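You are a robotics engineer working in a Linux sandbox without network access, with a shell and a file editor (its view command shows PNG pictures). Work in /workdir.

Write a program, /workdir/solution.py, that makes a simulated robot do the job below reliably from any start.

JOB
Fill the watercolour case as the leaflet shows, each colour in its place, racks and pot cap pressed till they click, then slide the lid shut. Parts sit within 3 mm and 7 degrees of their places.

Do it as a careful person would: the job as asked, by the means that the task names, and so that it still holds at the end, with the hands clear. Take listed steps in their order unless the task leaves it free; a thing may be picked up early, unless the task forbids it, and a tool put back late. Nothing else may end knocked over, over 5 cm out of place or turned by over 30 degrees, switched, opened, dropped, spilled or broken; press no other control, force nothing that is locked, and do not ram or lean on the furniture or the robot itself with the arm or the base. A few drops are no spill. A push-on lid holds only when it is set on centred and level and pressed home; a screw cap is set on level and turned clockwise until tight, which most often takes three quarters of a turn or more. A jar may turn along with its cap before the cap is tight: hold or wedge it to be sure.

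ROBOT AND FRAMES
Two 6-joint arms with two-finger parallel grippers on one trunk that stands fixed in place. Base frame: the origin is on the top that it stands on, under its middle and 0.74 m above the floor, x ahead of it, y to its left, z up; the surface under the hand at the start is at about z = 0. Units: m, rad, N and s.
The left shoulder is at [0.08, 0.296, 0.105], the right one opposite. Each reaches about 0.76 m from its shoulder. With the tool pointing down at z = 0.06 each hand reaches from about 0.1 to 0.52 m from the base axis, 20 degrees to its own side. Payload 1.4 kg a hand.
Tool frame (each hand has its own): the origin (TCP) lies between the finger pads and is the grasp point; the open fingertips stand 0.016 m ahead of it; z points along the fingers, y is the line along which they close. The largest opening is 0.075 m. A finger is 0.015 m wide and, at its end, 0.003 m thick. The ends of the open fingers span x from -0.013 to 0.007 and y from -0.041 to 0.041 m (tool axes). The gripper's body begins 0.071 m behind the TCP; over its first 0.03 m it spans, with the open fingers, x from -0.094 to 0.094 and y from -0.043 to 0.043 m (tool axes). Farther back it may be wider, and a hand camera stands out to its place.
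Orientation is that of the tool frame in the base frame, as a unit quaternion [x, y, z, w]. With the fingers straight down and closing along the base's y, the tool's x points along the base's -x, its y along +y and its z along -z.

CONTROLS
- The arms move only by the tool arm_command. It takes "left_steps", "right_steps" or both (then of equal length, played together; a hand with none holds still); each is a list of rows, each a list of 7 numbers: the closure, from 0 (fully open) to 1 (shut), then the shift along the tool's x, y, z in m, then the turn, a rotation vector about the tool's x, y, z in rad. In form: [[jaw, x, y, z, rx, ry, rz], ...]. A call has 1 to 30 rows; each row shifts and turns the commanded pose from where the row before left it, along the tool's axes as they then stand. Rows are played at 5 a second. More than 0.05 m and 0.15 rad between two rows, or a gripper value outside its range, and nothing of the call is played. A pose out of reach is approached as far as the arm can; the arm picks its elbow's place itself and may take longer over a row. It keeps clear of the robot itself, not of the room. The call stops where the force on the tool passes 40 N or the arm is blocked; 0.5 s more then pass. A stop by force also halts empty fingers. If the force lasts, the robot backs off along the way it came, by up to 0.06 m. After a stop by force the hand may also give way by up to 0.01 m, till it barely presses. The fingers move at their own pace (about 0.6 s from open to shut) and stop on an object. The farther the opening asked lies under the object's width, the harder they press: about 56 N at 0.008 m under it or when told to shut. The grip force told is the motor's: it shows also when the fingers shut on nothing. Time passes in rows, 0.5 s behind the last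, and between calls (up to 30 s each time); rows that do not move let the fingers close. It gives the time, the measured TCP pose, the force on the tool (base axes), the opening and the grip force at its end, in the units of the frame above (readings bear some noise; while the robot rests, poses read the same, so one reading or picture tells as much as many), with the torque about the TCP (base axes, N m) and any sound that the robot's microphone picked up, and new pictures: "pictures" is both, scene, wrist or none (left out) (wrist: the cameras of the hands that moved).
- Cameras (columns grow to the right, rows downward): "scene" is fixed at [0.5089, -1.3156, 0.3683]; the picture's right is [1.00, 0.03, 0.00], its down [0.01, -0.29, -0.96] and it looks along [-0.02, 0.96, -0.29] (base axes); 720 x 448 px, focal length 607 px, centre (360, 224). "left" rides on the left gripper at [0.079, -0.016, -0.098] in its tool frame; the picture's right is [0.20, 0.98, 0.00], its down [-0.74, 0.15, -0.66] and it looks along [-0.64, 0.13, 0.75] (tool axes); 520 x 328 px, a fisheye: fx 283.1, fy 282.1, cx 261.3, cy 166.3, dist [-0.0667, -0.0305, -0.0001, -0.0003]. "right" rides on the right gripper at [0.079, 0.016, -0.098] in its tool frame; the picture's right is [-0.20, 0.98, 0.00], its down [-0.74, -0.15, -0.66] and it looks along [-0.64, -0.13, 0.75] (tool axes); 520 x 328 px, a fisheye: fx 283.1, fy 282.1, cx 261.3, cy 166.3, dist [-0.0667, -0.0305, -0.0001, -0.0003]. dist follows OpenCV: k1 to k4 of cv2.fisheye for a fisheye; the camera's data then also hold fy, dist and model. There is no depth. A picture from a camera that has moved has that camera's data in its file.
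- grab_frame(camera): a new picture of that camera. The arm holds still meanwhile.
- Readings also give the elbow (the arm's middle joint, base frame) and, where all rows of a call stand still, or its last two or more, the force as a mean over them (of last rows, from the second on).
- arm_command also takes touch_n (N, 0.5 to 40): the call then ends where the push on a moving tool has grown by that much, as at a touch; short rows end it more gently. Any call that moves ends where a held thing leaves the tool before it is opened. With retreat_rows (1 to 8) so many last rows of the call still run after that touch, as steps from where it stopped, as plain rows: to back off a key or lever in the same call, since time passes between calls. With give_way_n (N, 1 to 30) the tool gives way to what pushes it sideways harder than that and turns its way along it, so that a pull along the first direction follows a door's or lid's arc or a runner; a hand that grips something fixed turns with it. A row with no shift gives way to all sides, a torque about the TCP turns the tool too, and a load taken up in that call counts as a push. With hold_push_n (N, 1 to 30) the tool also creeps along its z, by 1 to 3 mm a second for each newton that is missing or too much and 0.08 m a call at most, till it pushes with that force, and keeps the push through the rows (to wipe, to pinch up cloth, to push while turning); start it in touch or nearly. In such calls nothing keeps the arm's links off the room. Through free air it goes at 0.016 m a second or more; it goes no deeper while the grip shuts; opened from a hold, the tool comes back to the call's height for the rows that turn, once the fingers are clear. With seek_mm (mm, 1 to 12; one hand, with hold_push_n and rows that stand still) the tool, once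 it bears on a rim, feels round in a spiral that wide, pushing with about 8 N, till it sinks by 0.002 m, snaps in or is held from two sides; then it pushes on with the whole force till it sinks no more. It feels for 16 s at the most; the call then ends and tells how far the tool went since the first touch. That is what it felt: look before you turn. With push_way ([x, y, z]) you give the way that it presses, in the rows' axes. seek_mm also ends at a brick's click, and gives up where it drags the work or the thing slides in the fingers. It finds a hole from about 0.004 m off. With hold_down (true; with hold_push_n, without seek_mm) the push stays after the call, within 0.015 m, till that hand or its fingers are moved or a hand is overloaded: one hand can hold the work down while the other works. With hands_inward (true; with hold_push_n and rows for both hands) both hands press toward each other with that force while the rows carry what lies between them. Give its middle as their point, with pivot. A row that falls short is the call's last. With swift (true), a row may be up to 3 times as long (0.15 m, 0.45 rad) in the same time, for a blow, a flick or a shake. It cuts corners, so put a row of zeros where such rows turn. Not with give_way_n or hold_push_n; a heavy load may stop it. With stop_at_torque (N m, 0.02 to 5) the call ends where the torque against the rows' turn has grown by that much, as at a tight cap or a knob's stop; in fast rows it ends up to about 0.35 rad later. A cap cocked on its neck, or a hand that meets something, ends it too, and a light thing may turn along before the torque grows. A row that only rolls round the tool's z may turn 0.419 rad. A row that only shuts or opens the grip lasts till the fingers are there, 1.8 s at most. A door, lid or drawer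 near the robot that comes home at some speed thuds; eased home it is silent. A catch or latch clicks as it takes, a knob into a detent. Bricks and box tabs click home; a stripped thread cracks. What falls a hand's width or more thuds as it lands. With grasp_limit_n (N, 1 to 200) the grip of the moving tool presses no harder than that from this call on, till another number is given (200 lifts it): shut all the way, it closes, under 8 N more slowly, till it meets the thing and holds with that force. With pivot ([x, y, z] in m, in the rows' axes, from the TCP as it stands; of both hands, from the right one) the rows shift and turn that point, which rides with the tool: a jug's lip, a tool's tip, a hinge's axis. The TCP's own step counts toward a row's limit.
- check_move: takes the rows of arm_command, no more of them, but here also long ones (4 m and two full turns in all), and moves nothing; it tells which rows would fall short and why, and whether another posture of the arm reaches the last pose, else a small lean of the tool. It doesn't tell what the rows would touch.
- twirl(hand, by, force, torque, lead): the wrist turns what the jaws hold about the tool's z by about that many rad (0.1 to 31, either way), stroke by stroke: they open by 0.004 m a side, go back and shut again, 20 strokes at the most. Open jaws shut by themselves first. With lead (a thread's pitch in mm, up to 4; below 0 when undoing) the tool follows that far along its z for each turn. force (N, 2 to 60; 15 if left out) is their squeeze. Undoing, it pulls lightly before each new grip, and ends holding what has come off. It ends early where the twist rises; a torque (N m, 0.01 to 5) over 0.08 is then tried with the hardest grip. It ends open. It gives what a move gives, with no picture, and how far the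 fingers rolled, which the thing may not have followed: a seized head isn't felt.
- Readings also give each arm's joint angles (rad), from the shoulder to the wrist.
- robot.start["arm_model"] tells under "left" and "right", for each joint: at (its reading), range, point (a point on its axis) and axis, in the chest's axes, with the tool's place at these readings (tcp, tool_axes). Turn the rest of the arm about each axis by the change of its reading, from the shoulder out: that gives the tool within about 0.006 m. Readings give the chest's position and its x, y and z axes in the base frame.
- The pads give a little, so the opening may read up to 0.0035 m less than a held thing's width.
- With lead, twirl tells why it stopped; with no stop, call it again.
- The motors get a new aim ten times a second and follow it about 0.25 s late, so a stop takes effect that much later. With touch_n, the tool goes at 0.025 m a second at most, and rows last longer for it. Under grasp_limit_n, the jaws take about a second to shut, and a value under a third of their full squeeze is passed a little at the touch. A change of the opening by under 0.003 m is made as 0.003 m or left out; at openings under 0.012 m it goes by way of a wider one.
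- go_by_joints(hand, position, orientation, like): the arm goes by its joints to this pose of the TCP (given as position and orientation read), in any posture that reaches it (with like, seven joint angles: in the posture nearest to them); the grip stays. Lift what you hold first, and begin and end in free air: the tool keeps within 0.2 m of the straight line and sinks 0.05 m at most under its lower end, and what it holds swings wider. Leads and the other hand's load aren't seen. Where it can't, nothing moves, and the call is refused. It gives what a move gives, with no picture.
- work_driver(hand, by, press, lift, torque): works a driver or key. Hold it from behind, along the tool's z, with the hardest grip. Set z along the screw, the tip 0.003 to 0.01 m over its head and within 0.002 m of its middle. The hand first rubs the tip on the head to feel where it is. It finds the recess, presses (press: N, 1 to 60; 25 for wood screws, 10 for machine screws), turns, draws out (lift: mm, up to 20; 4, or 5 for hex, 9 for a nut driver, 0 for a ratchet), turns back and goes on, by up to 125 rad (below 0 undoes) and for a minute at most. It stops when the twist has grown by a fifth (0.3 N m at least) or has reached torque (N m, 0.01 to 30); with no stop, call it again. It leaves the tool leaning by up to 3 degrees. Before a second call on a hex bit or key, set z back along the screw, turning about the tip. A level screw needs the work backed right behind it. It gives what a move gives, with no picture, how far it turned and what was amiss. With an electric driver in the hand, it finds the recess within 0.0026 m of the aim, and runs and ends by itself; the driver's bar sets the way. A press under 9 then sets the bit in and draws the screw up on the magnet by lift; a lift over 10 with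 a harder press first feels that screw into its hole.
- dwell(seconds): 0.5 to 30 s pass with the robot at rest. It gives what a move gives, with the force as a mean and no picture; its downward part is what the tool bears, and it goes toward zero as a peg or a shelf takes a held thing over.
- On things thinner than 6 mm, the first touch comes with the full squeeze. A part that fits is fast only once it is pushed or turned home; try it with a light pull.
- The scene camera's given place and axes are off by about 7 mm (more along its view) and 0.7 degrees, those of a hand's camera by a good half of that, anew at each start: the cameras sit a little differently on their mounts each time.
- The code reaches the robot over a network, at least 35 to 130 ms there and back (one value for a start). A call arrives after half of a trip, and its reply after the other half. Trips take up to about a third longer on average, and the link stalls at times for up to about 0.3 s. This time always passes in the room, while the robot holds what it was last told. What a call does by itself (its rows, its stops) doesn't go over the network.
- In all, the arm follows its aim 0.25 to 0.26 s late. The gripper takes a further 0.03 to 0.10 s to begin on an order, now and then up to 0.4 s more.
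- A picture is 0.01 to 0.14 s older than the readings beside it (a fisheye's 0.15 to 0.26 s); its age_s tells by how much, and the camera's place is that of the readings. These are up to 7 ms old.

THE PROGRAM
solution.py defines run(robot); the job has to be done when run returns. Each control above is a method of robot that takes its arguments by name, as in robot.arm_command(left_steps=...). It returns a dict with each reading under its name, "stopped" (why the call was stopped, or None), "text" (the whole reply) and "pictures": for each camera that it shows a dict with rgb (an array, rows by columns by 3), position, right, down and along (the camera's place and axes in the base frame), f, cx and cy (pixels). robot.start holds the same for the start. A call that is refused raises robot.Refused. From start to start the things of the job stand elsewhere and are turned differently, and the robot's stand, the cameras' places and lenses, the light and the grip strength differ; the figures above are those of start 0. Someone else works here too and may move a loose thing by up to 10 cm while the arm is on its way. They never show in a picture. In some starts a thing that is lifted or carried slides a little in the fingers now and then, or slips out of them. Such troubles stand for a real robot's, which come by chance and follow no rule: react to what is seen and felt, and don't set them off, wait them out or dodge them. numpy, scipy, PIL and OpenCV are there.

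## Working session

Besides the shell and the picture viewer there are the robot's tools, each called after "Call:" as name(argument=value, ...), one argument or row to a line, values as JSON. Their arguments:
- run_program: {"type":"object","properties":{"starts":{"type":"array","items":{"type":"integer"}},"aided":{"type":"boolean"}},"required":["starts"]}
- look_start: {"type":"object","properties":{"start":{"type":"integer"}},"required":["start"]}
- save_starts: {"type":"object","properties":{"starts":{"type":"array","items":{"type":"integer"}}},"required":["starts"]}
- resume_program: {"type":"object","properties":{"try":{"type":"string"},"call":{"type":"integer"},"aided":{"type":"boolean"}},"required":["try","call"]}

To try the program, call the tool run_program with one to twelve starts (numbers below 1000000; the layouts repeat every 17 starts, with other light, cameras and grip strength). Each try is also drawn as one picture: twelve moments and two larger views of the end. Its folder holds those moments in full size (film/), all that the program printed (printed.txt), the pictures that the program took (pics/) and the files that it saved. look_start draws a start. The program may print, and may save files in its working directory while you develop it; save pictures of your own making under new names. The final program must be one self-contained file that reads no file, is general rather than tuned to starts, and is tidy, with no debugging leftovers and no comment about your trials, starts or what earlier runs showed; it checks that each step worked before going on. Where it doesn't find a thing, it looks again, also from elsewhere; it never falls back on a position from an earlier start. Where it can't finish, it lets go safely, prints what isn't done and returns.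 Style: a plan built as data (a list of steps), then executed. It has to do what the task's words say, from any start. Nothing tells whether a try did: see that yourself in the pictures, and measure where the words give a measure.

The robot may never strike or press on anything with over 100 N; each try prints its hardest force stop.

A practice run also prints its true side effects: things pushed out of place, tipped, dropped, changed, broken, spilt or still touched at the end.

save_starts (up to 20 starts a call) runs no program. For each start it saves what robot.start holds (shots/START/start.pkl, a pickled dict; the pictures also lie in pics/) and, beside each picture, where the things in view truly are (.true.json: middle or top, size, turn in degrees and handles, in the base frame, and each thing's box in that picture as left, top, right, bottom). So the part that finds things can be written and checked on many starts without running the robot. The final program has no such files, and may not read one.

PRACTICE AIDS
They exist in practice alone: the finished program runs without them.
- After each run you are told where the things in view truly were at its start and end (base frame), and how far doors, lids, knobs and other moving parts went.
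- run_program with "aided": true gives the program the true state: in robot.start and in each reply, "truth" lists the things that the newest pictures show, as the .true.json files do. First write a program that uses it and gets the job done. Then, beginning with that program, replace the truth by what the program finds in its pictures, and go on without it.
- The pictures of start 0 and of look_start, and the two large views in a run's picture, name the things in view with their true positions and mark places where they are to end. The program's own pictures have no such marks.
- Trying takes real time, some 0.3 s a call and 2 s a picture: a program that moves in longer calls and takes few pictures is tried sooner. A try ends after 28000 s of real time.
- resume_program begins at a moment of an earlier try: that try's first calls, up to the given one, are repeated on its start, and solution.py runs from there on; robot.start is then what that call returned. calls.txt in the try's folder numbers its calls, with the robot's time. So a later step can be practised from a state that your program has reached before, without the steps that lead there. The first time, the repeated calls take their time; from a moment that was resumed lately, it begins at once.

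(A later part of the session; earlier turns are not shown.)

View /workdir/pics/a.png

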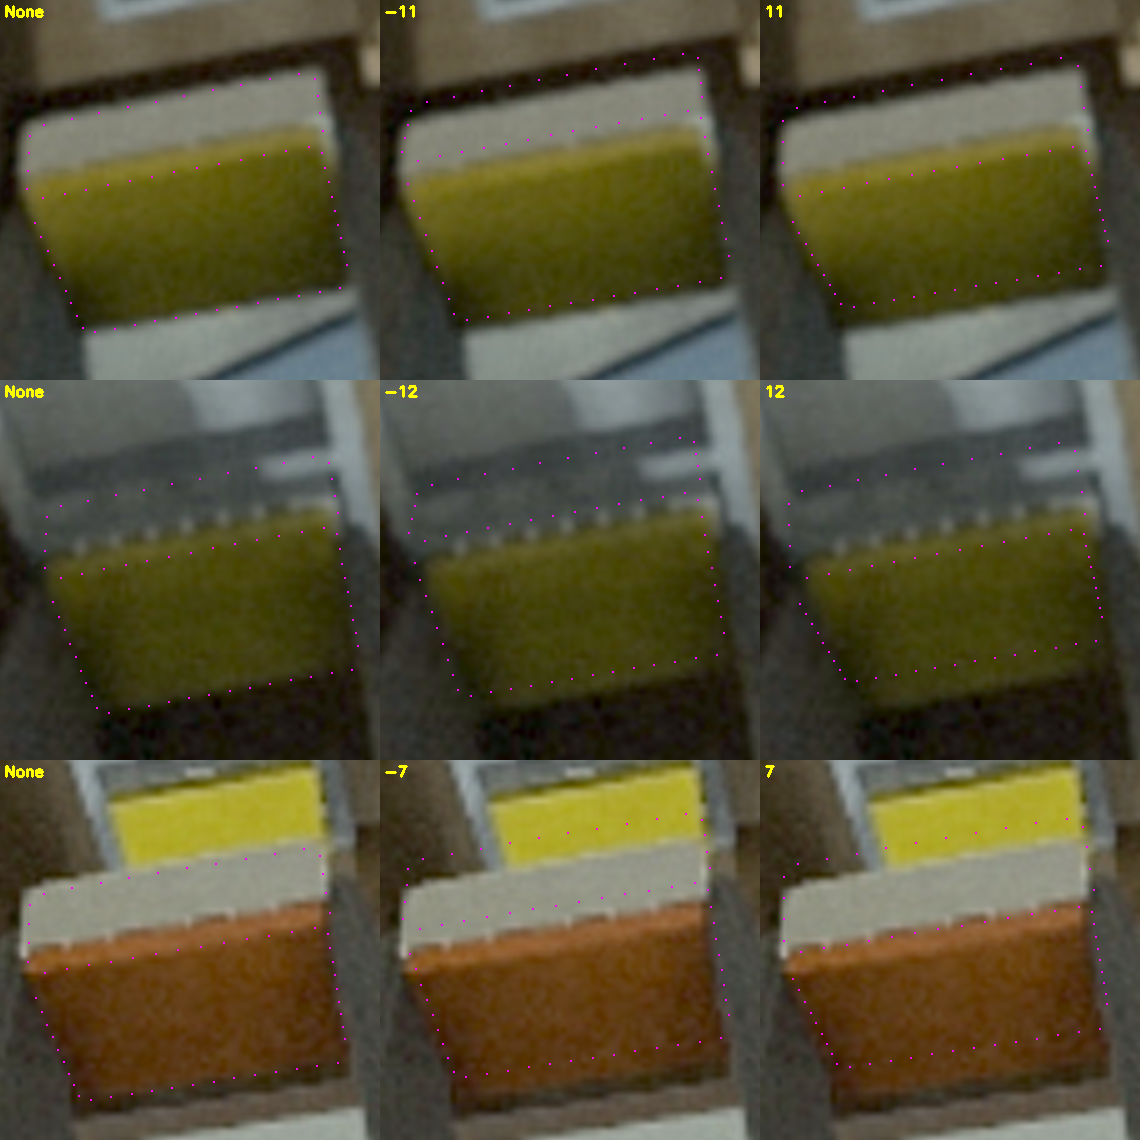

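```bash
cd /workdir && cat > t74.py <<'E'
from t70 import *
import inspect
src=inspect.getsource(lib.edge_strength)
t=np.array([d['tilt'] for d in D])
def run_all(start_pitch):
    R=[]
    for d in D:
        if d['tilt']>2: continue
        v=d['view'];T=v.tool@v.e['hold'];L=v.e['case']@rot_z(yaw_of(inv(v.e['case'])@T));L[:3,3]=0
        T0=pose(d['mid'])@L@pose(-PAN_KIND.middle);T=pose(d['mid']+(0,0,.001))@L@rot_y(start_pitch*DEG)@pose(-PAN_KIND.middle)
        f=est(v,T);e=(apply(f.T,PAN_KIND.middle)-d['mid'])@v.tool[:3,:3]/MM
        R.append([*e,(rotvec(f.T@inv(T0))@v.tool[:3,1])/DEG,f.score])
    return np.array(R)
def show(tag):
    for p in(0,10,-10):
        R=run_all(p);print(tag,p,'med',np.median(R,0).round(2),'sd',R.std(0),'bad',(abs(R[:,3]-np.median(R[:,3]))>5).sum(),len(R))
if __name__=='__main__':
  show('old')
  for tol,lo,hi,floor in((1.5,-.2,.15,0),(1.5,0,.3,.1),(2.5,.05,.4,.1)):
    def likeness(tone, colour):
        ratio = 2 * np.log(tone / colour); light = ratio.mean(-1, keepdims=True); vivid=np.std(2 * np.log(colour))
        spread = 0.12 + 0.35 * vivid
        return np.exp(-((ratio - light) ** 2).mean(-1) / (2 * spread ** 2) - light[..., 0] ** 2 / (2 * (0.55+tol*vivid) ** 2))
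    lib.likeness=likeness
    exec(src.replace('like * ramp(like - likeness(outer[rows], paint), -0.2, 0.15)','like * np.maximum(%f,ramp(like - likeness(outer[rows], paint), %f, %f))'%(floor,lo,hi)),lib.__dict__)
    show((tol,lo,hi,floor))
E
python3 t74.py
```

```text
old 0 med [-0.5 -0.  -1.3  0.6  0.6] sd [0.9 0.7 0.9 5.8 0.1] bad 56 193
old 10 med [-0.3  0.  -1.5  1.4  0.6] sd [1.1 0.7 0.9 6.6 0.1] bad 65 193
old -10 med [-0.7 -0.  -1.   0.4  0.6] sd [1.  0.7 1.  5.5 0.1] bad 52 193
(1.5, -0.2, 0.15, 0) 0 med [-0.5 -0.1 -1.2  0.5  0.7] sd [0.9 0.7 0.8 4.8 0.1] bad 43 193
(1.5, -0.2, 0.15, 0) 10 med [-0.3 -0.1 -1.6  1.7  0.7] sd [0.9 0.7 0.8 5.4 0.1] bad 57 193
(1.5, -0.2, 0.15, 0) -10 med [-0.7 -0.1 -1.   0.4  0.7] sd [0.9 0.7 0.8 4.9 0.1] bad 44 193
(1.5, 0, 0.3, 0.1) 0 med [-0.4  0.  -1.3  0.3  0.7] sd [1.  0.7 0.8 4.7 0.1] bad 25 193
(1.5, 0, 0.3, 0.1) 10 med [-0.2  0.  -1.7  0.8  0.7] sd [0.9 0.7 0.8 5.3 0.1] bad 35 193
(1.5, 0, 0.3, 0.1) -10 med [-0.6 -0.  -1.   0.1  0.7] sd [0.9 0.7 0.9 4.5 0.1] bad 26 193
(2.5, 0.05, 0.4, 0.1) 0 med [-0.3 -0.  -1.4  0.4  0.7] sd [0.9 0.7 0.8 3.8 0.1] bad 19 193
(2.5, 0.05, 0.4, 0.1) 10 med [-0.1  0.  -1.7  0.8  0.7] sd [0.9 0.7 0.7 4.7 0.1] bad 26 193
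(2.5, 0.05, 0.4, 0.1) -10 med [-0.5 -0.  -1.1  0.1  0.7] sd [1.  0.7 0.8 3.7 0.1] bad 18 193
```

```bash
cd /workdir && python3 - <<'E'
from ed import *
cut('b_vision','''    spread = 0.12 + 0.35 * np.std''','''

# ---------------------------------------------------------------- wire models''','''    vivid = np.std(2 * np.log(colour))
    return np.exp(-((ratio - light) ** 2).mean(-1) / (2 * (0.12 + 0.35 * vivid) ** 2) - light[..., 0] ** 2 / (2 * (0.55 + 2.5 * vivid) ** 2))
''')
sub('b_vision','like * ramp(like - likeness(outer[rows], paint), -0.2, 0.15)','like * np.maximum(ramp(like - likeness(outer[rows], paint), 0.05, 0.4), 0.1)')
E
./build.sh dev.py x20.py; cat > t75.py <<'E'
from t74 import *
R=run_all(0);F=[d for d in D if d['tilt']<=2];ims=[]
for k in np.argsort(-abs(R[:,3]))[:12]:
    d=F[k];v=d['view'];T=v.tool@v.e['hold'];L=v.e['case']@rot_z(yaw_of(inv(v.e['case'])@T));L[:3,3]=0
    f=est(v,pose(d['mid']+(0,0,.001))@L@pose(-PAN_KIND.middle))
    im=canvas(v,3.5,.6);overlay(im,v,pan_wire,f.T,3.5,(255,0,255))
    im=crop(im,v,d['mid'],42,3.5).copy();cv2.putText(im,'%s %d %s'%(d['run'][-1],d['call'],R[k,[0,2,3]].round()),(4,16),0,.5,(0,255,255),2);ims.append(im)
sheet(ims,4)
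E
python3 t75.py
```

```text
(no output)
```

View /workdir/pics/a.png

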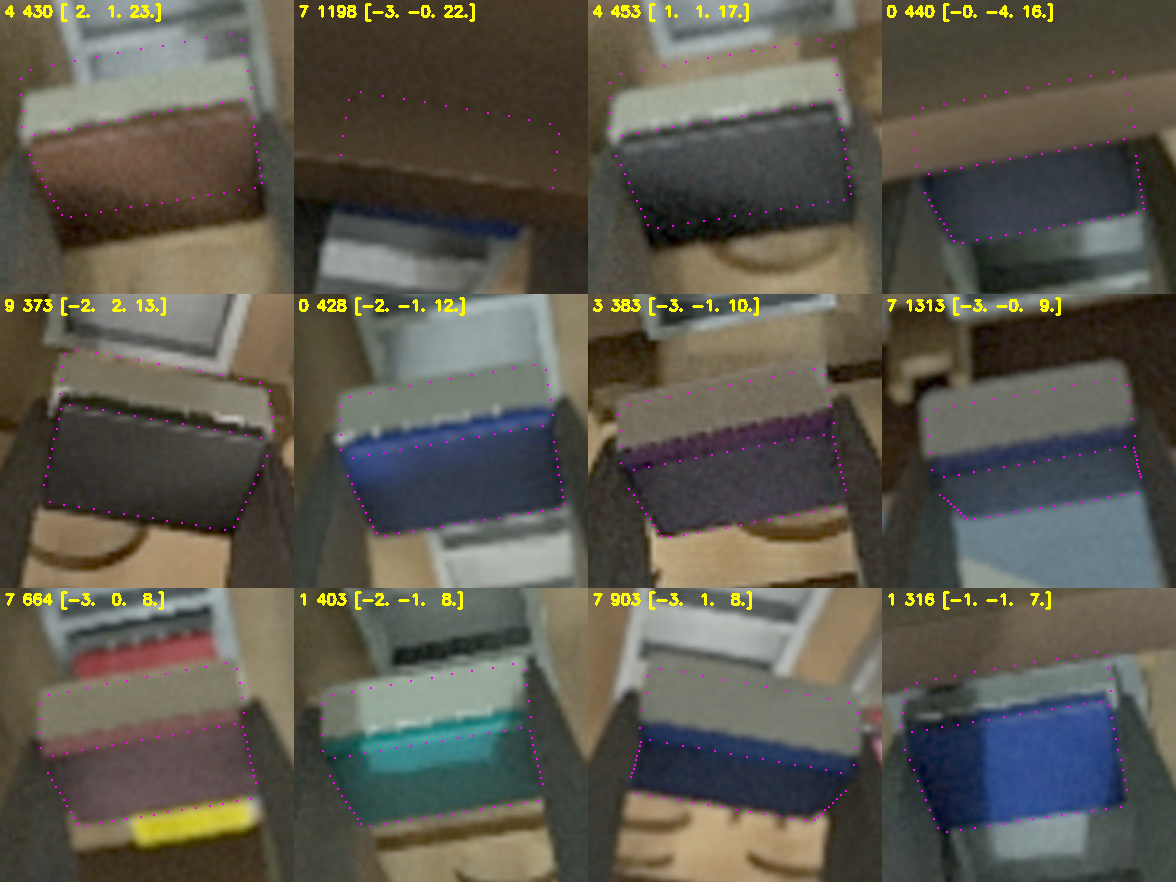

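```bash
cd /workdir && cat > t76.py <<'E'
from t70 import *
F=[d for d in D if d['tilt']<=2 and d['view'].T[2,3]>0]
for d in F:
    v=d['view'];T=v.tool@v.e['hold'];L=v.e['case']@rot_z(yaw_of(inv(v.e['case'])@T));L[:3,3]=0
    d['T0']=pose(d['mid'])@L@pose(-PAN_KIND.middle)
F=[d for d in F if not behind(apply(inv(d['view'].e['case'])@d['T0'],PAN_KIND.corners),apply(inv(d['view'].e['case']),d['view'].eye),CASE_WALLS[:4]).any()][::2]
def ev(x):
    lib.PAN_BODY,lib.PAINT=tuple(x[:3]),tuple(x[3:]);R=[]
    for d in F:
        v=d['view'];f=fit(v,pan_wire,d['T0'],(.0012,.0012,.0008,.01,.01,.02),(5,3,1.5),paint_at(v,PAN_KIND,d['T0']),blocked=v.off_lens)
        R.append([*(apply(f.T,PAN_KIND.middle)-d['mid'])@v.tool[:3,:3]/MM,f.score])
    return np.array(R)
x=np.array([10,15,10.8,9.5,14.5,13.6]);best=ev(x);print(len(F),'old',ev([10,15,10.5,9.5,14.5,12.7]).mean(0).round(3).tolist(),best.mean(0).round(3).tolist())
for step in(.4,.4,.2,.2):
    for k in range(6):
        for s in(step,-step):
            y=x.copy();y[k]+=s;R=ev(y)
            if R[:,3].mean()>best[:,3].mean(): x,best=y,R;break
    print(x,best.mean(0).round(3).tolist(),flush=True)
E
python3 t76.py
```

```text
92 old [-0.751, -0.136, -0.905, 0.611] [-1.021, -0.131, 0.044, 0.584]
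[ 9.6 15.4 10.8  9.5 14.5 13.2] [-0.803, -0.124, -0.41, 0.645]
[ 9.6 15.4 10.8  9.5 14.5 13.2] [-0.803, -0.124, -0.41, 0.645]
[ 9.6 15.6 10.6  9.5 14.5 13.2] [-1.006, -0.145, -0.192, 0.649]
[ 9.6 15.6 10.6  9.5 14.5 13.2] [-1.006, -0.145, -0.192, 0.649]
```

```bash
cd /workdir && python3 - <<'E'
from ed import *
sub('b_vision','PAN_BODY, PAINT = (10, 15, 10.5), (9.5, 14.5, 12.7)','PAN_BODY, PAINT = (10, 15, 10.7), (9.5, 14.5, 13.3)')
sub('b_vision','ANY, BRIGHT, DARK, LINE, PAINTED, WARM, COOL = range(7)','ANY, BRIGHT, DARK, LINE, PAINTED, ON_WHITE, WARM, COOL = range(8)')
sub('b_vision','''def facing(wire, eye):
    """Which samples of a level, anticlockwise outline lie on sides that the eye sees."""
    return (np.cross(wire[:, 3:6], UP) * (eye - wire[:, :3])).sum(1) > 0''','''def facing(wire, eye, slant=0.0):
    """Which samples of a level, anticlockwise outline lie on sides that the eye sees, at least at a slant."""
    return (np.cross(wire[:, 3:6], UP) * unit(eye - wire[:, :3])).sum(1) > slant''')
sub('b_vision','''    wires = []
    if eye[2] > MM * PAINT[2] + 0.15 * norm(eye):
        wires.append(silhouette(*PAINT[:2], PAN_BODY[2], PAINT[2], eye, PAINTED, 2.2))
''','''    wires, paint_shown = [], eye[2] > MM * PAINT[2] + 0.15 * norm(eye)
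    if paint_shown:
        wires.append(silhouette(*PAINT[:2], PAN_BODY[2], PAINT[2], eye, PAINTED, 2.2))
        wires[0][facing(wires[0], eye, 0.25), 6] = ON_WHITE
''')
sub('b_vision','if other == (2, 1) and not wires[0][0, 6] == PAINTED:','if other == (2, 1) and not paint_shown:')
sub('b_vision','''        elif look in (WARM, COOL):''','''        elif look == ON_WHITE:
            strength[rows] = 0.5 * (profile[rows, 3:-5].min(2) - profile[rows, 5:-3].min(2))
        elif look in (WARM, COOL):''')
E
./build.sh dev.py x20.py; python3 -c "
from t74 import *
show('new')"; python3 t75.py
```

```text
new 0 med [-0.2  0.  -0.9  1.5  0.7] sd [0.9 0.7 0.8 3.9 0.1] bad 10 193
new 10 med [ 0.1  0.1 -1.3  1.8  0.7] sd [0.9 0.7 0.7 3.5 0.1] bad 10 193
new -10 med [-0.5 -0.  -0.6  1.3  0.7] sd [0.9 0.7 0.8 4.7 0.1] bad 16 193
```

View /workdir/pics/a.png

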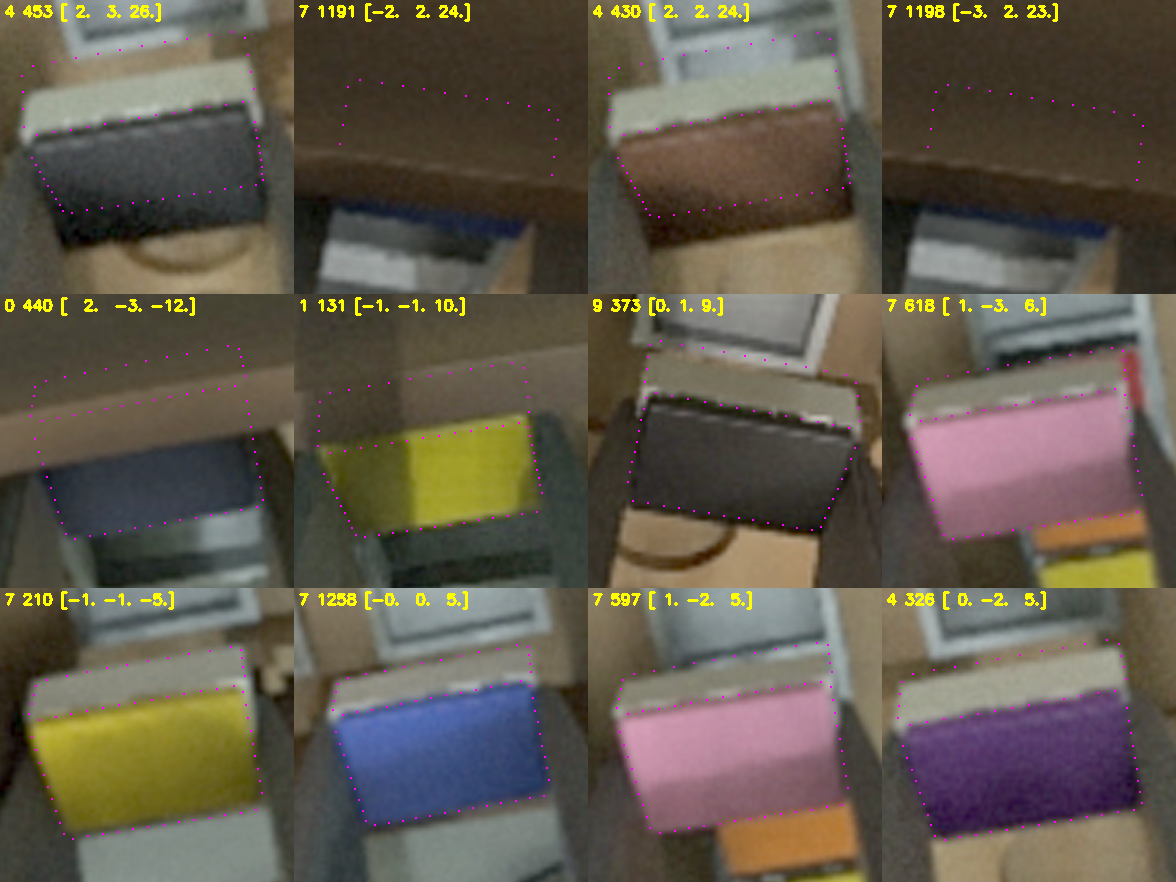

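```bash
cd /workdir && cat > t77.py <<'E'
from dl import *
import re
root={'left':np.array([.06,.3,.105]),'right':np.array([.06,-.3,.105])}
rows=[]
for run in sys.argv[1:]:
    D=pickle.load(open(rundir(run)+'/log.pkl','rb'));G={e['call']:e for e in D['lags']};first=False
    for l in open(rundir(run)+'/notes.txt'):
        if ' == ' in l: first=True;pan=' pan ' in l
        if ' OFF ' in l and pan:
            c=int(l.split()[0]);m=re.search(r'T\(([-\d.]+) ([-\d.]+) ([-\d.]+) y(-?\d+) t(\d+)',l);o=re.search(r'\[([-\d.]+) ([-\d.]+) ([-\d.]+) \|',l)
            def miss(e): r=root[e['arm']];return (forward(r,e['q'])-forward(r,e['path'][-1]))[2,3]/MM
            if m and norm(np.array(m.groups()[:2],float))<12: rows.append((first,miss(G[c-3]),miss(G[c-1])-1.3,float(o[3]),*map(float,m.groups())))
            first=False
R=np.array(rows);np.set_printoptions(precision=1,suppress=True,linewidth=220)
for f in(1,0):
  for a,b in((-9,2.5),(2.5,5.5),(5.5,30)):
    m=(R[:,0]==f)&(R[:,6]>a)&(R[:,6]<=b);print('first' if f else 'later','true z',a,b,m.sum(),'kin',np.percentile(R[m,2],(0,10,50,90,100)),'pic',np.percentile(R[m,3],(0,10,50,90,100)),'touch',np.percentile(R[m,1],(0,10,50,90,100)))
print(R[(R[:,0]==1)&(R[:,6]>2.5)][:,1:])
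E
python3 t77.py 053_start0 053_start1 053_start3 053_start4 053_start7 053_start9
```

```text
first true z -9 2.5 53 kin [-0.5  0.3  1.4  2.8  4.1] pic [0.2 0.7 1.5 2.7 4.3] touch [-1.3  0.6  2.   3.4  5.5]
first true z 2.5 5.5 5 kin [1.2 1.8 2.8 5.1 6.3] pic [1.4 2.2 3.4 4.9 5.2] touch [0.5 0.6 1.1 4.1 4.3]
first true z 5.5 30 16 kin [3.2 3.6 5.4 8.1 8.6] pic [4.1 4.6 6.3 8.2 8.5] touch [1.1 1.5 2.6 4.8 5.9]
later true z -9 2.5 14 kin [-1.3  0.4  1.5  2.5  3.6] pic [0.4 0.7 1.5 2.8 4.2] touch [0.1 0.6 1.3 3.6 4.1]
later true z 2.5 5.5 19 kin [1.7 1.9 3.3 3.8 5.3] pic [1.8 2.8 4.  5.  6.6] touch [-0.1  0.4  1.8  3.7  7.9]
later true z 5.5 30 47 kin [ 2.2  4.   5.7  7.6 10.5] pic [ 3.2  5.7  6.7  9.3 11.7] touch [ 0.4  1.2  3.6  6.7 11.8]
[[ 1.1  2.8  3.4 -1.3  0.5  5.   2.  11. ]
 [ 1.4  3.8  6.8  8.   2.1  8.   0.   1. ]
 [ 1.5  3.2  4.5 -3.5 -1.9  6.   0.   1. ]
 [ 4.3  6.3  5.2  0.2  0.6  4.  -1.  11. ]
 [ 2.4  7.9  7.9  0.8  2.2  7.   0.   8. ]
 [ 1.1  3.5  5.1 -4.1 -2.6  7.   0.   2. ]
 [ 4.2  6.2  6.4  4.4  2.8  6.   0.   2. ]
 [ 3.6  5.9  6.8  3.   1.7  6.   0.   3. ]
 [ 2.7  7.   7.4  0.6  3.2  7.   0.  12. ]
 [ 3.   5.   5.6  6.  -2.9  7.  -1.   1. ]
 [ 5.9  7.8  8.4 -4.5  1.4  6.  -1.  12. ]
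 [ 3.8  4.1  5.3 10.2  0.   7.  -1.   9. ]
 [ 2.4  7.3  8.5  1.5 -2.6  8.   0.  12. ]
 [ 0.5  2.7  4.4  1.4 -0.3  5.   1.   0. ]
 [ 2.   3.8  4.1 -0.6 -3.4  6.  -1.   1. ]
 [ 1.8  8.6  6.2  1.8  2.8  7.  -2.   2. ]
 [ 3.4  4.1  5.7  4.8  0.8  7.   0.   0. ]
 [ 3.9  3.3  1.4 -0.6  0.7  3.  -2.   0. ]
 [ 5.3  8.2  7.1  9.8  1.9  7.  -1.   3. ]
 [ 0.7  1.2  3.3 -1.  -0.8  3.   0.   7. ]
 [ 2.4  3.6  4.7 -2.5 -0.8  7.   1.   6. ]]
```

```bash
cd /workdir && python3 - <<'E'
import glob,re,collections
R=collections.defaultdict(list)
for f in glob.glob('runs/05[123]_*/notes.txt'):
    cur=None
    for l in open(f):
        m=re.search(r'== (.*?) (left|right) (True|False) cost ([\d.]+) r ([\d.]+) tilt (\d+)>(\d+) w (\d+) c ([\d.]+)',l)
        if m: cur=m
        g=re.match(r'\d+ gap ([\d.]+)',l)
        if g and cur:
            if float(cur[9])>0: R[(cur[1].split()[-1],cur[8],cur[9])].append('%s(t%s)'%(g[1],cur[6]))
            cur=None
for k,v in sorted(R.items()): print(k,' '.join(v))
E
cat t52.py | head -50
```

```text
('lid', '14', '0.6') 13.5(t52)
('pan', '30', '0.6') 29.5(t8) 29.5(t8) 29.4(t1)
('pan', '30', '1.2') 34.4(t17) 34.3(t15) 34.0(t9) 34.2(t0) 34.2(t14) 34.2(t0)
from t19 import *
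import lib
class Sim(Worker):
    def __init__(s,room,arms): s.room,s.hands,s.arms,s.done,s.busy,s.txt=room,arms,room.arms,{},arms[0],''; s.homes=[b.T for b in room.boards]
    def take(s,part,m): s.txt+=' %s%d>%d(%.1f)'%(m.arm.name[0],tilt_of(m.start@m.grasp.T@DOWN)/DEG,tilt_of(m.end@m.grasp.shut@DOWN)/DEG,m.cost)
    def put(s,part,m): part.T=m.end
    def insert(s,part,m,step): part.T=m.end; part.seat=inv(s.room.case.T)@m.end
    def search(s,*a): pass
    def drag(s,d):
        p=d.part;p.drags+=1;T=dragged(p,apply(d.tool,fingertip(d.tool)),d.way)
        s.txt+=' D%s(%d,t%d,g%.1f)'%(p.kind.name[0],norm(d.way)/MM,tilt_of(d.tool@DOWN)/DEG,d.gain)
        if p.kind is BOARD_KIND:
            for q in s.room.parts:
                if q.seat is None and q.kind is LID_KIND: q.T=T@inv(p.T)@q.T
            p.T=T
        else: p.T=s.room.settled(p.kind,levelled(T))
    def slide(s,part,path,force=0):
        m,done=farthest_move(s.room,s.hands,part,path);s.txt+=' S%s(%d/%d)'%(part.kind.name[0],len(done),len(path));return done[-1]
    def spot_case(s,v): pass
    def draw_back(s,a): pass
for s in map(int,sys.argv[1:]):
    room,arms=getroom(s);w=Sim(room,arms);out='';t0=time.time()
    un=[c for c in ROW if not any(p.colour==c for p in room.parts)]
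    for p in room.parts:
        if p.kind is PAN_KIND: p.colour=p.colour or un.pop()
    for step in PLAN[1:-2]:
        if os.environ.get('LID') and step.kind not in (None,LID_KIND): p=w.part_for(step);p.seat=step.T;p.T=room.case.T@p.seat;continue
        w.txt='';t=time.time()
        try: step.action(w,step)
        except Trouble as e:
            w.txt+=' X '+str(e)
            if step.kind is not None and step.kind is not LID_KIND: p=w.part_for(step);p.seat=step.T;p.T=room.case.T@p.seat
        if len(w.txt)>28 or 'S' in w.txt or 'D' in w.txt or 'X' in w.txt: out+='\n   %s %.0fs:%s'%(step.name,time.time()-t,w.txt)
        if step.name=='lid':
            B=inv(room.bench)@room.case.T;out+=' case '+fmt(B)+' e%.1f'%min(entry_costs(a,room.case.T) for a in arms)
    print(s,'%.0fs'%(time.time()-t0),out,flush=True)
```

```bash
cd /workdir && python3 - <<'E'
from ed import *
sub('j_grasps','np.arange(-52.5, 53, 7.5), (0, -12, 12, -24, 24)','np.arange(-52.5, 53, 7.5), (0, -12, 12)')
s=open('src/j_grasps.py').read().replace('ASKEW[:3]','ASKEW');open('src/j_grasps.py','w').write(s)
E
./build.sh dev.py x20.py; cat > t78.py <<'E'
from dl import *
np.set_printoptions(precision=3,suppress=True,linewidth=200)
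w=loadck('053_start1','t7');room=w.room;arm=w.hands[0]
p=[p for p in room.parts if p.kind is WELL_KIND and p.seat is None][0];print(p.T[:3,3],norm((p.middle-arm.root)[:2]),tilt_of(p.T)/DEG,(arm.errors*1000).round())
for g in GRASPS['well'][-12:]:
    tools=p.T@p.kind.symmetry@g.T
    q=inverse(arm.root,np.array([tools,hover(tools,HOVER/3),hover(tools)]));sl=arm.slack(q);k=sl.min(0).argmax()
    print('tilt %.0f'%(tilt_of(tools[k]@DOWN)/DEG),sl[:,k],q[0,k],room.clearance(arm,np.nan_to_num(q[:,k]),g.opening,None,room.boxes([p]),True))
E
python3 t78.py; (python3 t52.py 0 1 2 3 4 5 6 7 8 > o1 2>&1 & python3 t52.py 9 10 11 12 13 14 15 16 > o2 2>&1; wait); cat o1 o2 | grep -v "^   lid" | cut -c1-170
```

```text
[ 0.697 -0.672 -0.   ] 0.7380883553443973 3.2071177130397968 [  8.  14. -19.  68. -24.  39. -10.  12.   5.   4.   4.  -2.   2.   4.  -5.]
tilt 37 [-1. -1. -1.] [-0.62     nan    nan    nan  0.49   0.732] [-0.161 -0.161 -0.161]
tilt 37 [-1. -1. -1.] [-0.687    nan    nan    nan  0.46  -2.342] [-0.228 -0.224 -0.217]
tilt 47 [-1. -1. -1.] [-0.643    nan    nan    nan  0.602  0.83 ] [-0.161 -0.161 -0.161]
tilt 47 [-1. -1. -1.] [-0.71     nan    nan    nan  0.563 -2.245] [-0.161 -0.161 -0.161]
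tilt 49 [0.106 0.287 0.283] [-0.54   1.373  0.341  0.589 -0.175 -1.727] [-0.001  0.014  0.045]
tilt 49 [0.107 0.285 0.35 ] [-0.531  1.372  0.343  0.591  0.229  1.735] [-0.     0.013  0.047]
tilt 55 [0.443 0.491 0.493] [-0.611  1.248  0.678  0.259  0.089 -1.526] [-0.002  0.013  0.045]
tilt 55 [0.476 0.566 0.567] [-0.46   1.229  0.712  0.243 -0.035  1.528] [-0.001  0.013  0.045]
tilt 63 [0.478 0.479 0.481] [-0.613  1.162  0.971 -0.087  0.096 -1.538] [-0.002  0.012  0.043]
tilt 63 [0.561 0.562 0.563] [-0.458  1.149  0.992 -0.097 -0.043  1.533] [-0.008  0.008  0.04 ]
tilt 71 [0.57  0.573 0.58 ] [-0.693  1.279  0.866 -0.213  0.425 -1.446] [-0.004  0.011  0.036]
tilt 71 [0.661 0.664 0.67 ] [-0.376  1.25   0.914 -0.232 -0.375  1.433] [-0.014 -0.004  0.026]
Traceback (most recent call last):
  File "/workdir/t52.py", line 29, in <module>
    try: step.action(w,step)
         ~~~~~~~~~~~^^^^^^^^
  File "/workdir/lib.py", line 2390, in install
    part, seat, fitters = self.part_for(step), None, self.hands
                          ~~~~~~~~~~~~~^^^^^^
  File "/workdir/lib.py", line 2383, in part_for
    raise Trouble(f"the {step.name} was not found")
lib.Trouble: the warm rack was not found

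During handling of the above exception, another exception occurred:

Traceback (most recent call last):
  File "/workdir/t52.py", line 32, in <module>
    if step.kind is not None and step.kind is not LID_KIND: p=w.part_for(step);p.seat=step.T;p.T=room.case.T@p.seat
                                                              ~~~~~~~~~~^^^^^^
  File "/workdir/lib.py", line 2383, in part_for
    raise Trouble(f"the {step.name} was not found")
lib.Trouble: the warm rack was not found
Traceback (most recent call last):
  File "/workdir/t52.py", line 29, in <module>
    try: step.action(w,step)
         ~~~~~~~~~~~^^^^^^^^
  File "/workdir/lib.py", line 2390, in install
    part, seat, fitters = self.part_for(step), None, self.hands
                          ~~~~~~~~~~~~~^^^^^^
  File "/workdir/lib.py", line 2383, in part_for
    raise Trouble(f"the {step.name} was not found")
lib.Trouble: the warm rack was not found

During handling of the above exception, another exception occurred:

Traceback (most recent call last):
  File "/workdir/t52.py", line 32, in <module>
    if step.kind is not None and step.kind is not LID_KIND: p=w.part_for(step);p.seat=step.T;p.T=room.case.T@p.seat
                                                              ~~~~~~~~~~^^^^^^
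  File "/workdir/lib.py", line 2383, in part_for
    raise Trouble(f"the {step.name} was not found")
lib.Trouble: the warm rack was not found
```

```bash
cd /workdir && sed -i 's/part.seat=inv(s.room.case.T)@m.end$/part.seat=inv(s.room.case.T)@m.end; return True/; s/s.txt+=. %s%d>%d(%.1f).%(m.arm.name\[0\]/s.txt+=" %s%s%d>%d(%.1f)"%("PINCH "*int(m.grasp.width<.004),m.arm.name[0]/' t52.py && sed -i "s/or 'X' in w.txt:/or 'X' in w.txt or 'P' in w.txt:/" t52.py && python3 - <<'E'
from ed import *
sub('j_grasps','T = shift(0, -MM * radius, 0.004) @ rot_x(tilt)','T = shift(0, -MM * radius, 0.006) @ rot_x(tilt)')
E
./build.sh dev.py x20.py; (python3 t52.py 0 1 2 3 4 5 6 7 8 > o1 2>&1 & python3 t52.py 9 10 11 12 13 14 15 16 > o2 2>&1; wait); cat o1 o2 | grep -v "^   lid\|case goal" | cut -c1-170
```

```text
0 26s 
   outer well 2s: PINCH r45>0(3.5) r0>0(0.0)
   fetch the lid 2s: Dl(96,t30,g1.6) r35>30(0.6)
1 33s 
   brown pan 3s: r47>0(1.2) r52>37(1.9) r0>0(0.0)
   outer well 2s: PINCH r54>0(3.9) r7>7(0.0)
   fetch the lid 1s: Dl(96,t40,g1.6) r44>45(1.0)
2 61s 
   brown pan 11s: l0>0(0.0) r52>37(1.8) r0>0(0.0)
3 50s 
   teal pan 2s: Dp(60,t0,g2.1) r0>0(0.0)
   fetch the lid 9s: Sc(9/9) Db(96,t35,g2.5) r46>52(1.7)
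   put the boards back 1s: Db(96,t35,g6.0)
4 48s 
   fetch the lid 3s: Dl(96,t40,g1.7) r35>30(0.8)
5 33s 
   purple pan 3s: Dp(60,t0,g2.2) r7>7(0.0)
   outer well 2s: PINCH r46>0(3.1) r7>7(0.0)
6 55s 
   purple pan 0s: Dp(96,t0,g2.4) r7>7(0.2)
   pot cap 1s: Dc(96,t50,g2.4) r45>45(1.4) r0>0(0.5)
   fetch the lid 9s: Sc(8/8) Db(96,t30,g2.0) r37>37(0.7)
   put the boards back 1s: Db(96,t30,g6.0)
7 124s 
8 57s 
9 53s 
10 37s 
   brown pan 0s: Dp(84,t24,g2.3) r0>0(0.0)
   pot 2s: PINCH r45>0(3.1) r0>0(0.0)
   pot cap 1s: Dc(96,t50,g2.5) r37>37(1.1) r0>0(0.5)
   fetch the lid 8s: Dl(96,t40,g2.3) Sc(7/7) Db(96,t14,g2.1) r33>30(0.8)
   put the boards back 1s: Db(96,t14,g6.0)
11 88s 
12 39s 
   red pan 0s: Dp(84,t14,g1.5) r7>7(0.1)
   pot 2s: PINCH r44>0(3.1) r0>0(0.0)
   fetch the lid 3s: Dl(96,t40,g1.6) r37>37(0.7)
13 63s 
   blue pan 5s: X the blue pan is out of reach
   black pan 9s: l0>0(0.2) l44>45(1.4) l0>0(0.0)
14 29s 
15 51s 
   red pan 0s: Dp(84,t0,g2.8) r0>0(0.0)
   fetch the lid 18s: Sc(6/6) Db(96,t30,g2.3) Sc(9/9) Db(96,t14,g1.8) r32>37(0.6)
   put the boards back 2s: Db(96,t14,g5.3) Db(96,t43,g5.2)
16 29s 
   outer well 2s: PINCH r60>0(4.2) r0>0(0.0)
```

```bash
cd /workdir && python3 - <<'E'
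from ed import *
sub('k_handler','"pan": 30, "rack": 40','"pan": 56, "rack": 56')
sub('k_handler','''IN_HAND_DOUBT = np.diag([0.0015, 0.0007, 0.0015, 0.01, 0.05, 0.01]) ** 2
''','''HELD_DOUBT = np.diag([0.001, 0.0007, 0.0005, 0.01, 0.015, 0.01]) ** 2
SLIP_DOUBT = np.diag([0.0025, 0.001, 0.004, 0.02, 0.15, 0.02]) ** 2
''')
cut('k_handler','''    def spot_held(self''','''    def spot_case(self''','''    def spot_held(self, arm, view):
        """Fit the held part in a picture; it counts as having slipped only if that fits clearly better."""
        kind, T, turn = arm.held.kind, view.tool @ arm.hold, both_parts(view.tool)
        wire = kind.wire if T[2, 3] > MM * CASE_HEIGHT else kind.upper_wire
        fits = [close_fit(view, kind, wire, T, turn @ doubt @ turn.T, reaches, hidden=self.room.behind_walls,
                          blocked=view.off_lens if kind is PAN_KIND else None)
                for doubt, reaches in ((HELD_DOUBT, (5, 3, 2)), (SLIP_DOUBT, (6, 4, 3, 2)), (SLIP_DOUBT, (20, 12, 8, 5, 3, 2)))]
        found = max(fits, key=lambda found: found.score + 0.06 * (found is fits[0]))
        note("held", ["%.2f" % f.score for f in fits], found.count, between(arm.hold, inv(view.tool) @ found.T), "gap %.1f" % (arm.gap / MM))
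        if arm.gap < max(arm.grasp.width - 0.005, 0.0003):
            raise Trouble(f"the {kind.name} slipped out of the fingers")
        if found.score > 0.3:
            arm.hold = inv(view.tool) @ found.T
        arm.held.T = view.tool @ arm.hold

''')
cut('k_handler','''        if abs(error) > 0.007 or''','''    def seize(self''','''        if abs(error) > 0.012 or heights(wanted)[1] - error > 0.016:
            return False
        arm.glide(hover(wanted, 0.012), wanted, shift(z=error - heights(wanted)[1] - 0.008) @ wanted, still=2)
        felt = min(heights(arm.tool), key=lambda height: abs(height - error))
        note("feel: seen %.1f felt" % (error / MM), heights(arm.tool) / MM, arm.force)
        if abs(felt - error) > 0.007:
            return False
        ray = unit(part.middle - apply(hover(wanted), arm.mount[:3, 3]))
        part.T = pose((felt - error) * ray / ray[2]) @ part.T
        return True

''')
sub('k_handler','self.spot(part, self.go(arm, hover(part.T @ grasp.T)))\n        felt','self.spot(part, self.go(arm, hover(part.T @ grasp.T)), height=0.004)\n        felt')
sub('b_vision','''light[..., 0] ** 2 / (2 * (0.55 + 2.5 * vivid) ** 2))''','''light ** 2 / (2 * (0.55 + 2.5 * vivid + 0.5 * (light < 0)) ** 2))''')
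sub('b_vision','''    light = ratio.mean(-1, keepdims=True)
    vivid = np.std(2 * np.log(colour))
    return np.exp(-((ratio - light) ** 2).mean(-1) / (2''','''    light, vivid = ratio.mean(-1), np.std(2 * np.log(colour))
    return np.exp(-ratio.var(-1) / (2''')
cut('l_worker','''    for x, y, offset in zip''','''        ways.append(''','''    for x, y, offset in zip(*combinations((1, -1), (1, -1), (-7.5, -5, -2.5))):
        corner, side = half * (x, y, 0), unit(np.array([x, y, 0]))
        drop = 0.54 * MM * dip * np.cross(UP, corner / half ** 2)
        stations = ((offset, 22, 1), (offset, 4, 1), (offset, -dip - 2, 1), (2, -dip - 2, 1), (7, -dip - 3.5, 1),
                    (5.5, -dip - 5.5, 1), (1, -dip - 5, 0), (0, -dip, 1))
''')
sub('l_worker','''        room, part, tried = self.room, arm.held, np.zeros(8)
        for _ in range(5):''','''        room, part, tried = self.room, arm.held, np.zeros(12)
        for attempt in range(4):''')
sub('l_worker','''            way, tried[best] = ways[best, :-1], tried[best] + 1
''','''            way = ways[best, :-1]
            tried[best - best % 3:][:3] += 1
''')
sub('l_worker','''            if norm(off[:2]) < 0.002 and off[2] < 0.0035:''','''            if norm(off[:2]) < 0.002 and off[2] < 0.004 + 0.001 * attempt:''')
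sub('l_worker','''worths - 0.001 * tried''','''worths - 0.0015 * tried''')
E
./build.sh dev.py x20.py; python3 -c "
from t74 import *
show('new')"; cat t18.py | head -30
```

```text
new 0 med [-0.2 -0.  -0.9  1.6  0.7] sd [0.9 0.7 0.8 3.1 0.1] bad 7 193
new 10 med [ 0.1  0.1 -1.3  1.9  0.7] sd [0.9 0.7 0.7 3.3 0.1] bad 8 193
new -10 med [-0.4 -0.  -0.7  1.3  0.7] sd [0.9 0.7 0.7 4.3 0.1] bad 13 193
from t15 import *
for s in map(int,sys.argv[1:]):
    room,views,truth,C=get(s);t=time.time()
    find_parts(room,views,bench_points(room));txt=''
    for p in room.parts:
        near=min(truth,key=lambda t:norm(t[1]-p.middle)+.03*(t[0]!=p.kind.name));d=norm(near[1]-p.middle)
        if d>.012 and p.kind.name not in('rack','cap') or d<.012 and abs(near[2]-tilt_of(p.T)/DEG)>4 and p.kind is not BRUSH_KIND or merit(p)<.58: txt+=' [%s %s m%.2f d%d t%d/%d]'%(p.kind.name,p.colour,merit(p),d*1000,tilt_of(p.T)/DEG,near[2])
    print(s,len(room.parts),'%.0fs'%(time.time()-t),'brush',[fmt(inv(room.boards[1].T)@p.T) for p in room.parts if p.kind is BRUSH_KIND],txt)
    pickle.dump((room.bench,room.leaflet,[b.T for b in room.boards],room.case.T,[(p.kind.name,p.T,p.colour) for p in room.parts],[a.errors for a in room.arms]),open(f'room{s}.pkl','wb'))
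```

```bash
cd /workdir && (python3 t18.py 0 1 2 3 4 5 6 7 8 > o1 2>&1 & python3 t18.py 9 10 11 12 13 14 15 16 > o2 2>&1; wait); cat o1 o2 | sed 's/brush \[[^]]*\]//' | cut -c1-220
```

```text
0 18 15s   [rack None m0.64 d6 t12/0] [pan green m0.76 d21 t0/0] [pan red m0.62 d7 t1/19] [pan pink m0.56 d8 t0/0]
1 18 16s   [well None m0.64 d14 t3/14] [pan None m0.63 d136 t137/0]
2 18 13s   [cap None m0.50 d74 t0/0]
3 18 10s   [pan green m0.74 d6 t8/0]
4 18 16s   [pan pink m0.55 d6 t0/0]
5 18 12s  
6 18 11s   [pan green m0.75 d3 t4/0]
7 18 10s  
8 18 12s   [pan pink m0.67 d8 t13/18] [pan orange m0.59 d5 t4/0] [pan blue m0.55 d4 t0/0]
9 18 11s  
10 18 16s   [pan yellow m0.57 d4 t0/0] [pan brown m0.54 d3 t0/0] [pan black m0.54 d2 t0/0] [pan pink m0.50 d5 t0/0]
11 18 11s  
12 18 12s   [pan yellow m0.60 d5 t3/21]
13 18 12s  
14 18 11s  
15 18 10s  
16 18 12s  
```

```bash
cd /workdir && cat t10.py t15.py | head -50
```

```text
from dbg2 import *
import lib
for s in map(int,sys.argv[1:]):
    D,room,views,truth=load(s);t=time.time()
    v=View(D['start']['pictures']['scene']);v.balance(grey_gain(v.rgb,~v.blocked));v.blocked|=v.cover_balls(np.vstack([Arm(Stub(D['start']),n).balls() for n in('left','right')]+[MAST_BALLS]))
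    room.bench=b0=find_bench(v);t1=time.time()-t
    f0=lib.best_place;sc=[]
    def spy(f): 
        def g(*a): r=f(*a);sc.append(int(r[1]));return r
        return g
    lib.best_place=spy(f0);lib.note=lambda *a:print(*a,end=" ")
    C=calibrate(room,views);lib.best_place=f0
    tc=[t for t in truth if t['name']=='watercolour case'];Tc=flat(*tc[0]['centre'][:2],tc[0]['yaw']*DEG)
    a=views[0].arm;d=room.case.T[:2,3]-Tc[:2,3];u=unit(Tc[:2,3]-a.root[:2]);cv=np.eye(2)*0;w=np.array([-u[1],u[0]])
    print(s,'%.1f'%(time.time()-t),'case rad %.1f(%.1f) tan %.1f(%.1f) yaw %.1f'%(d@u*1e3,np.sqrt(u@cv@u)*1e3,d@w*1e3,np.sqrt(w@cv@w)*1e3,yaw_of(inv(Tc)@room.case.T)/DEG),'bench',fmt(b0),fmt(inv(b0)@room.leaflet),sc[-1])
    for v in views: v._tone=None
    pickle.dump((room,views,truth,C),open(f'cal{s}.pkl','wb'))
from dbg2 import *
NAMES={'paint pan':'pan','pan rack':'rack','mixing well':'well','rinsing pot':'pot','pot cap':'cap','travel brush':'brush','sliding lid':'lid'}
def get(s):
    room,views,truth,C=pickle.load(open(f'cal{s}.pkl','rb'))
    tc=[t for t in truth if t['name']=='watercolour case'][0];A=room.case.T@inv(flat(*tc['centre'][:2],tc['yaw']*DEG))
    return room,views,[(NAMES[t['name']],apply(A,t['centre']),t['tilt']) for t in truth if t['name'] in NAMES],C
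if __name__=='__main__':
  for s in map(int,sys.argv[1:]):
    room,views,truth,C=get(s);t=time.time()
    for v in views: v.blocked|=v.cover([apply(room.case.T,MM*box_corners(*upright(CASE_LENGTH,CASE_WIDTH,CASE_HEIGHT))),apply(room.leaflet,MM*leaflet_corners())],2)
    P=bench_points(room);out=[]
    for sc,kind,T in candidates(room,views,P[:,:2].min(0),P[:,:2].max(0),KINDS,{}):
        p=resting_part(room,kind,T,views)
        near=min(truth,key=lambda t:norm(t[1]-p.middle)+.03*(t[0]!=kind.name))
        out.append(dict(s=s,kind=kind.name,peak=sc,score=p.score,T=p.T,mid=p.middle,paint=p.paint,near=near[0],d=norm(near[1]-p.middle),tilt=near[2],up=T[2,2]))
    pickle.dump(out,open(f'cand{s}.pkl','wb'));print(s,len(out),round(time.time()-t,1),len(truth))
```

```bash
cd /workdir && (sh -c "python3 t10.py 0 1 2 3 4 5 6 7 8 >/dev/null; python3 t18.py 0 1 2 3 4 5 6 7 8" > o1 2>&1 & sh -c "python3 t10.py 9 10 11 12 13 14 15 16 > /dev/null; python3 t18.py 9 10 11 12 13 14 15 16" > o2 2>&1; wait); cat o1 o2 | sed 's/brush \[[^]]*\]//' | cut -c1-220
```

```text
0 18 14s   [pan pink m0.56 d3 t0/0]
1 18 16s   [lid None m0.89 d12 t0/0] [well None m0.60 d10 t3/14] [pan None m0.66 d141 t136/0] [pan blue m0.55 d6 t0/23]
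2 18 13s   [lid None m0.92 d13 t0/0] [cap None m0.56 d70 t0/0]
3 18 12s  
4 18 16s   [pan teal m0.58 d1 t0/0] [pan pink m0.56 d3 t0/0]
5 18 15s   [lid None m0.91 d12 t0/0]
6 18 12s   [pan green m0.75 d2 t5/0]
7 18 10s   [lid None m0.91 d13 t1/0]
8 18 13s   [pan pink m0.66 d6 t13/18] [pan orange m0.60 d3 t5/0] [pan blue m0.54 d2 t0/0]
9 18 12s  
10 18 15s   [lid None m0.86 d14 t4/5] [pan black m0.52 d0 t0/0] [pan brown m0.52 d3 t0/0] [pan pink m0.51 d1 t0/0]
11 18 11s   [lid None m0.91 d13 t0/0] [well None m0.72 d5 t3/12]
12 18 16s   [lid None m0.93 d12 t0/0] [pan None m0.66 d15 t137/23]
13 18 12s   [lid None m0.92 d12 t0/0] [pot None m0.65 d9 t1/12]
14 18 13s   [lid None m0.88 d12 t6/6] [pan blue m0.54 d5 t0/21]
15 18 11s   [lid None m0.87 d12 t5/5]
16 18 11s  
```

```bash
cd /workdir && cat > t79.py <<'E'
from t15 import *
import lib
ims=[]
for s,name in [a.split(':') for a in sys.argv[1:]]:
    room,views,truth,C=get(int(s));find_parts(room,views,bench_points(room))
    spots=[t[1] for t in truth if t[0]==name and min(norm(t[1]-p.middle) for p in room.parts if p.kind.name==name and p.T[2,2]>0)>.012]+[p.middle for p in room.parts if p.kind.name==name and min(norm(t[1]-p.middle) for t in truth if t[0]==name)>.012]
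    print(s,name,np.round(spots,3),[t[2] for t in truth if t[0]==name])
    for m in spots:
      for v in showing(views,m)[:2]:
        im=canvas(v,3,.7)
        for p in room.parts: overlay(im,v,p.kind.wire,p.T,3,(255,0,255))
        ims.append(crop(im,v,m,48,3).copy())
sheet(ims,4)
E
python3 t79.py 2:cap 1:pan 12:pan
```

```text
Traceback (most recent call last):
  File "/workdir/t79.py", line 6, in <module>
    spots=[t[1] for t in truth if t[0]==name and min(norm(t[1]-p.middle) for p in room.parts if p.kind.name==name and p.T[2,2]>0)>.012]+[p.middle for p in room.parts if p.kind.name==name and min(norm(t[1]-p.middle) for t in truth if t[0]==name)>.012]
                                                                                                                                                                                               ~~~^^^^^^^^^^^^^^^^^^^^^^^^^^^^^^^^^^^^^^^^^^^^^^^^^^
ValueError: min() iterable argument is empty
```

View /workdir/pics/a.png

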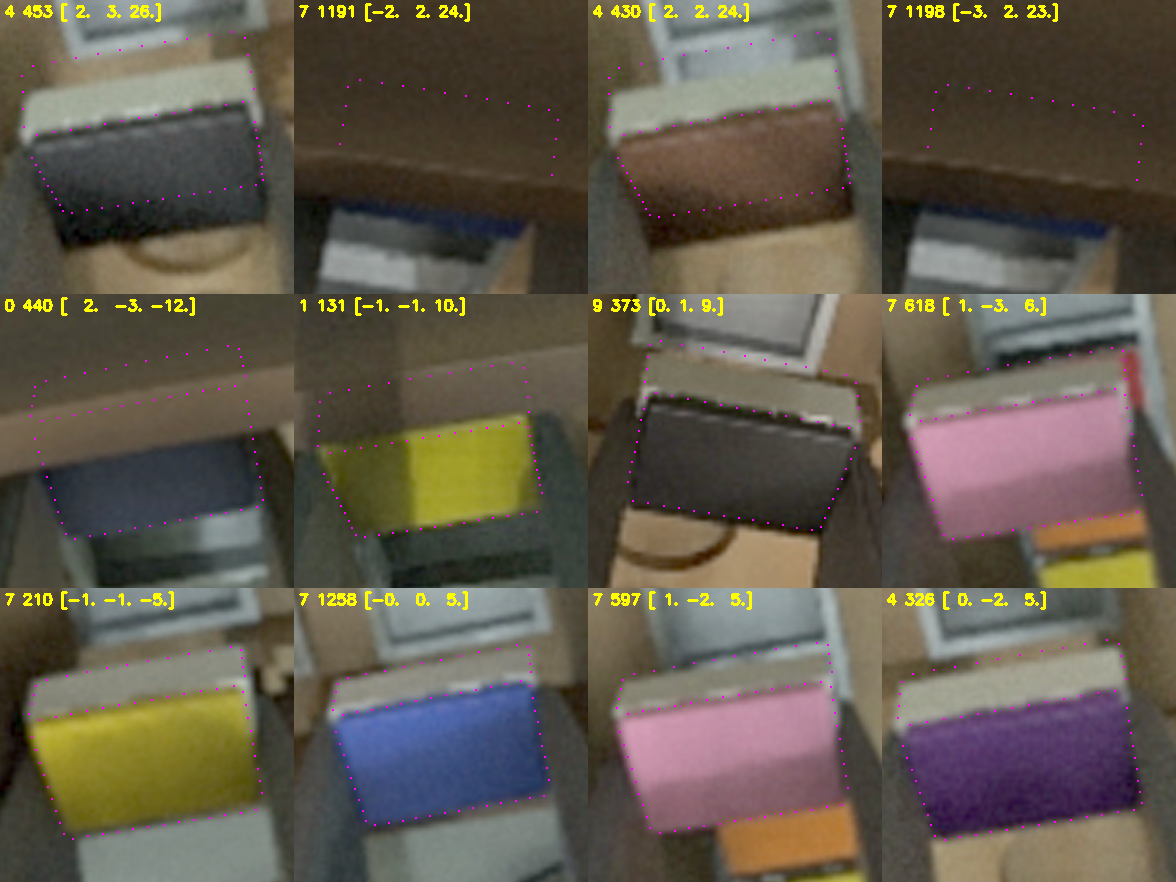

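```bash
cd /workdir && python3 t79.py 1:pan 12:pan
```

```text
1 pan [[ 0.101 -0.363  0.007]
 [ 0.662 -0.416  0.022]] [0, 13, 0, 13, 0, 23, 0, 0, 0, 0]Traceback (most recent call last):
  File "/workdir/t79.py", line 12, in <module>
    ims.append(crop(im,v,m,48,3).copy())
               ^^^^
NameError: name 'crop' is not defined
```

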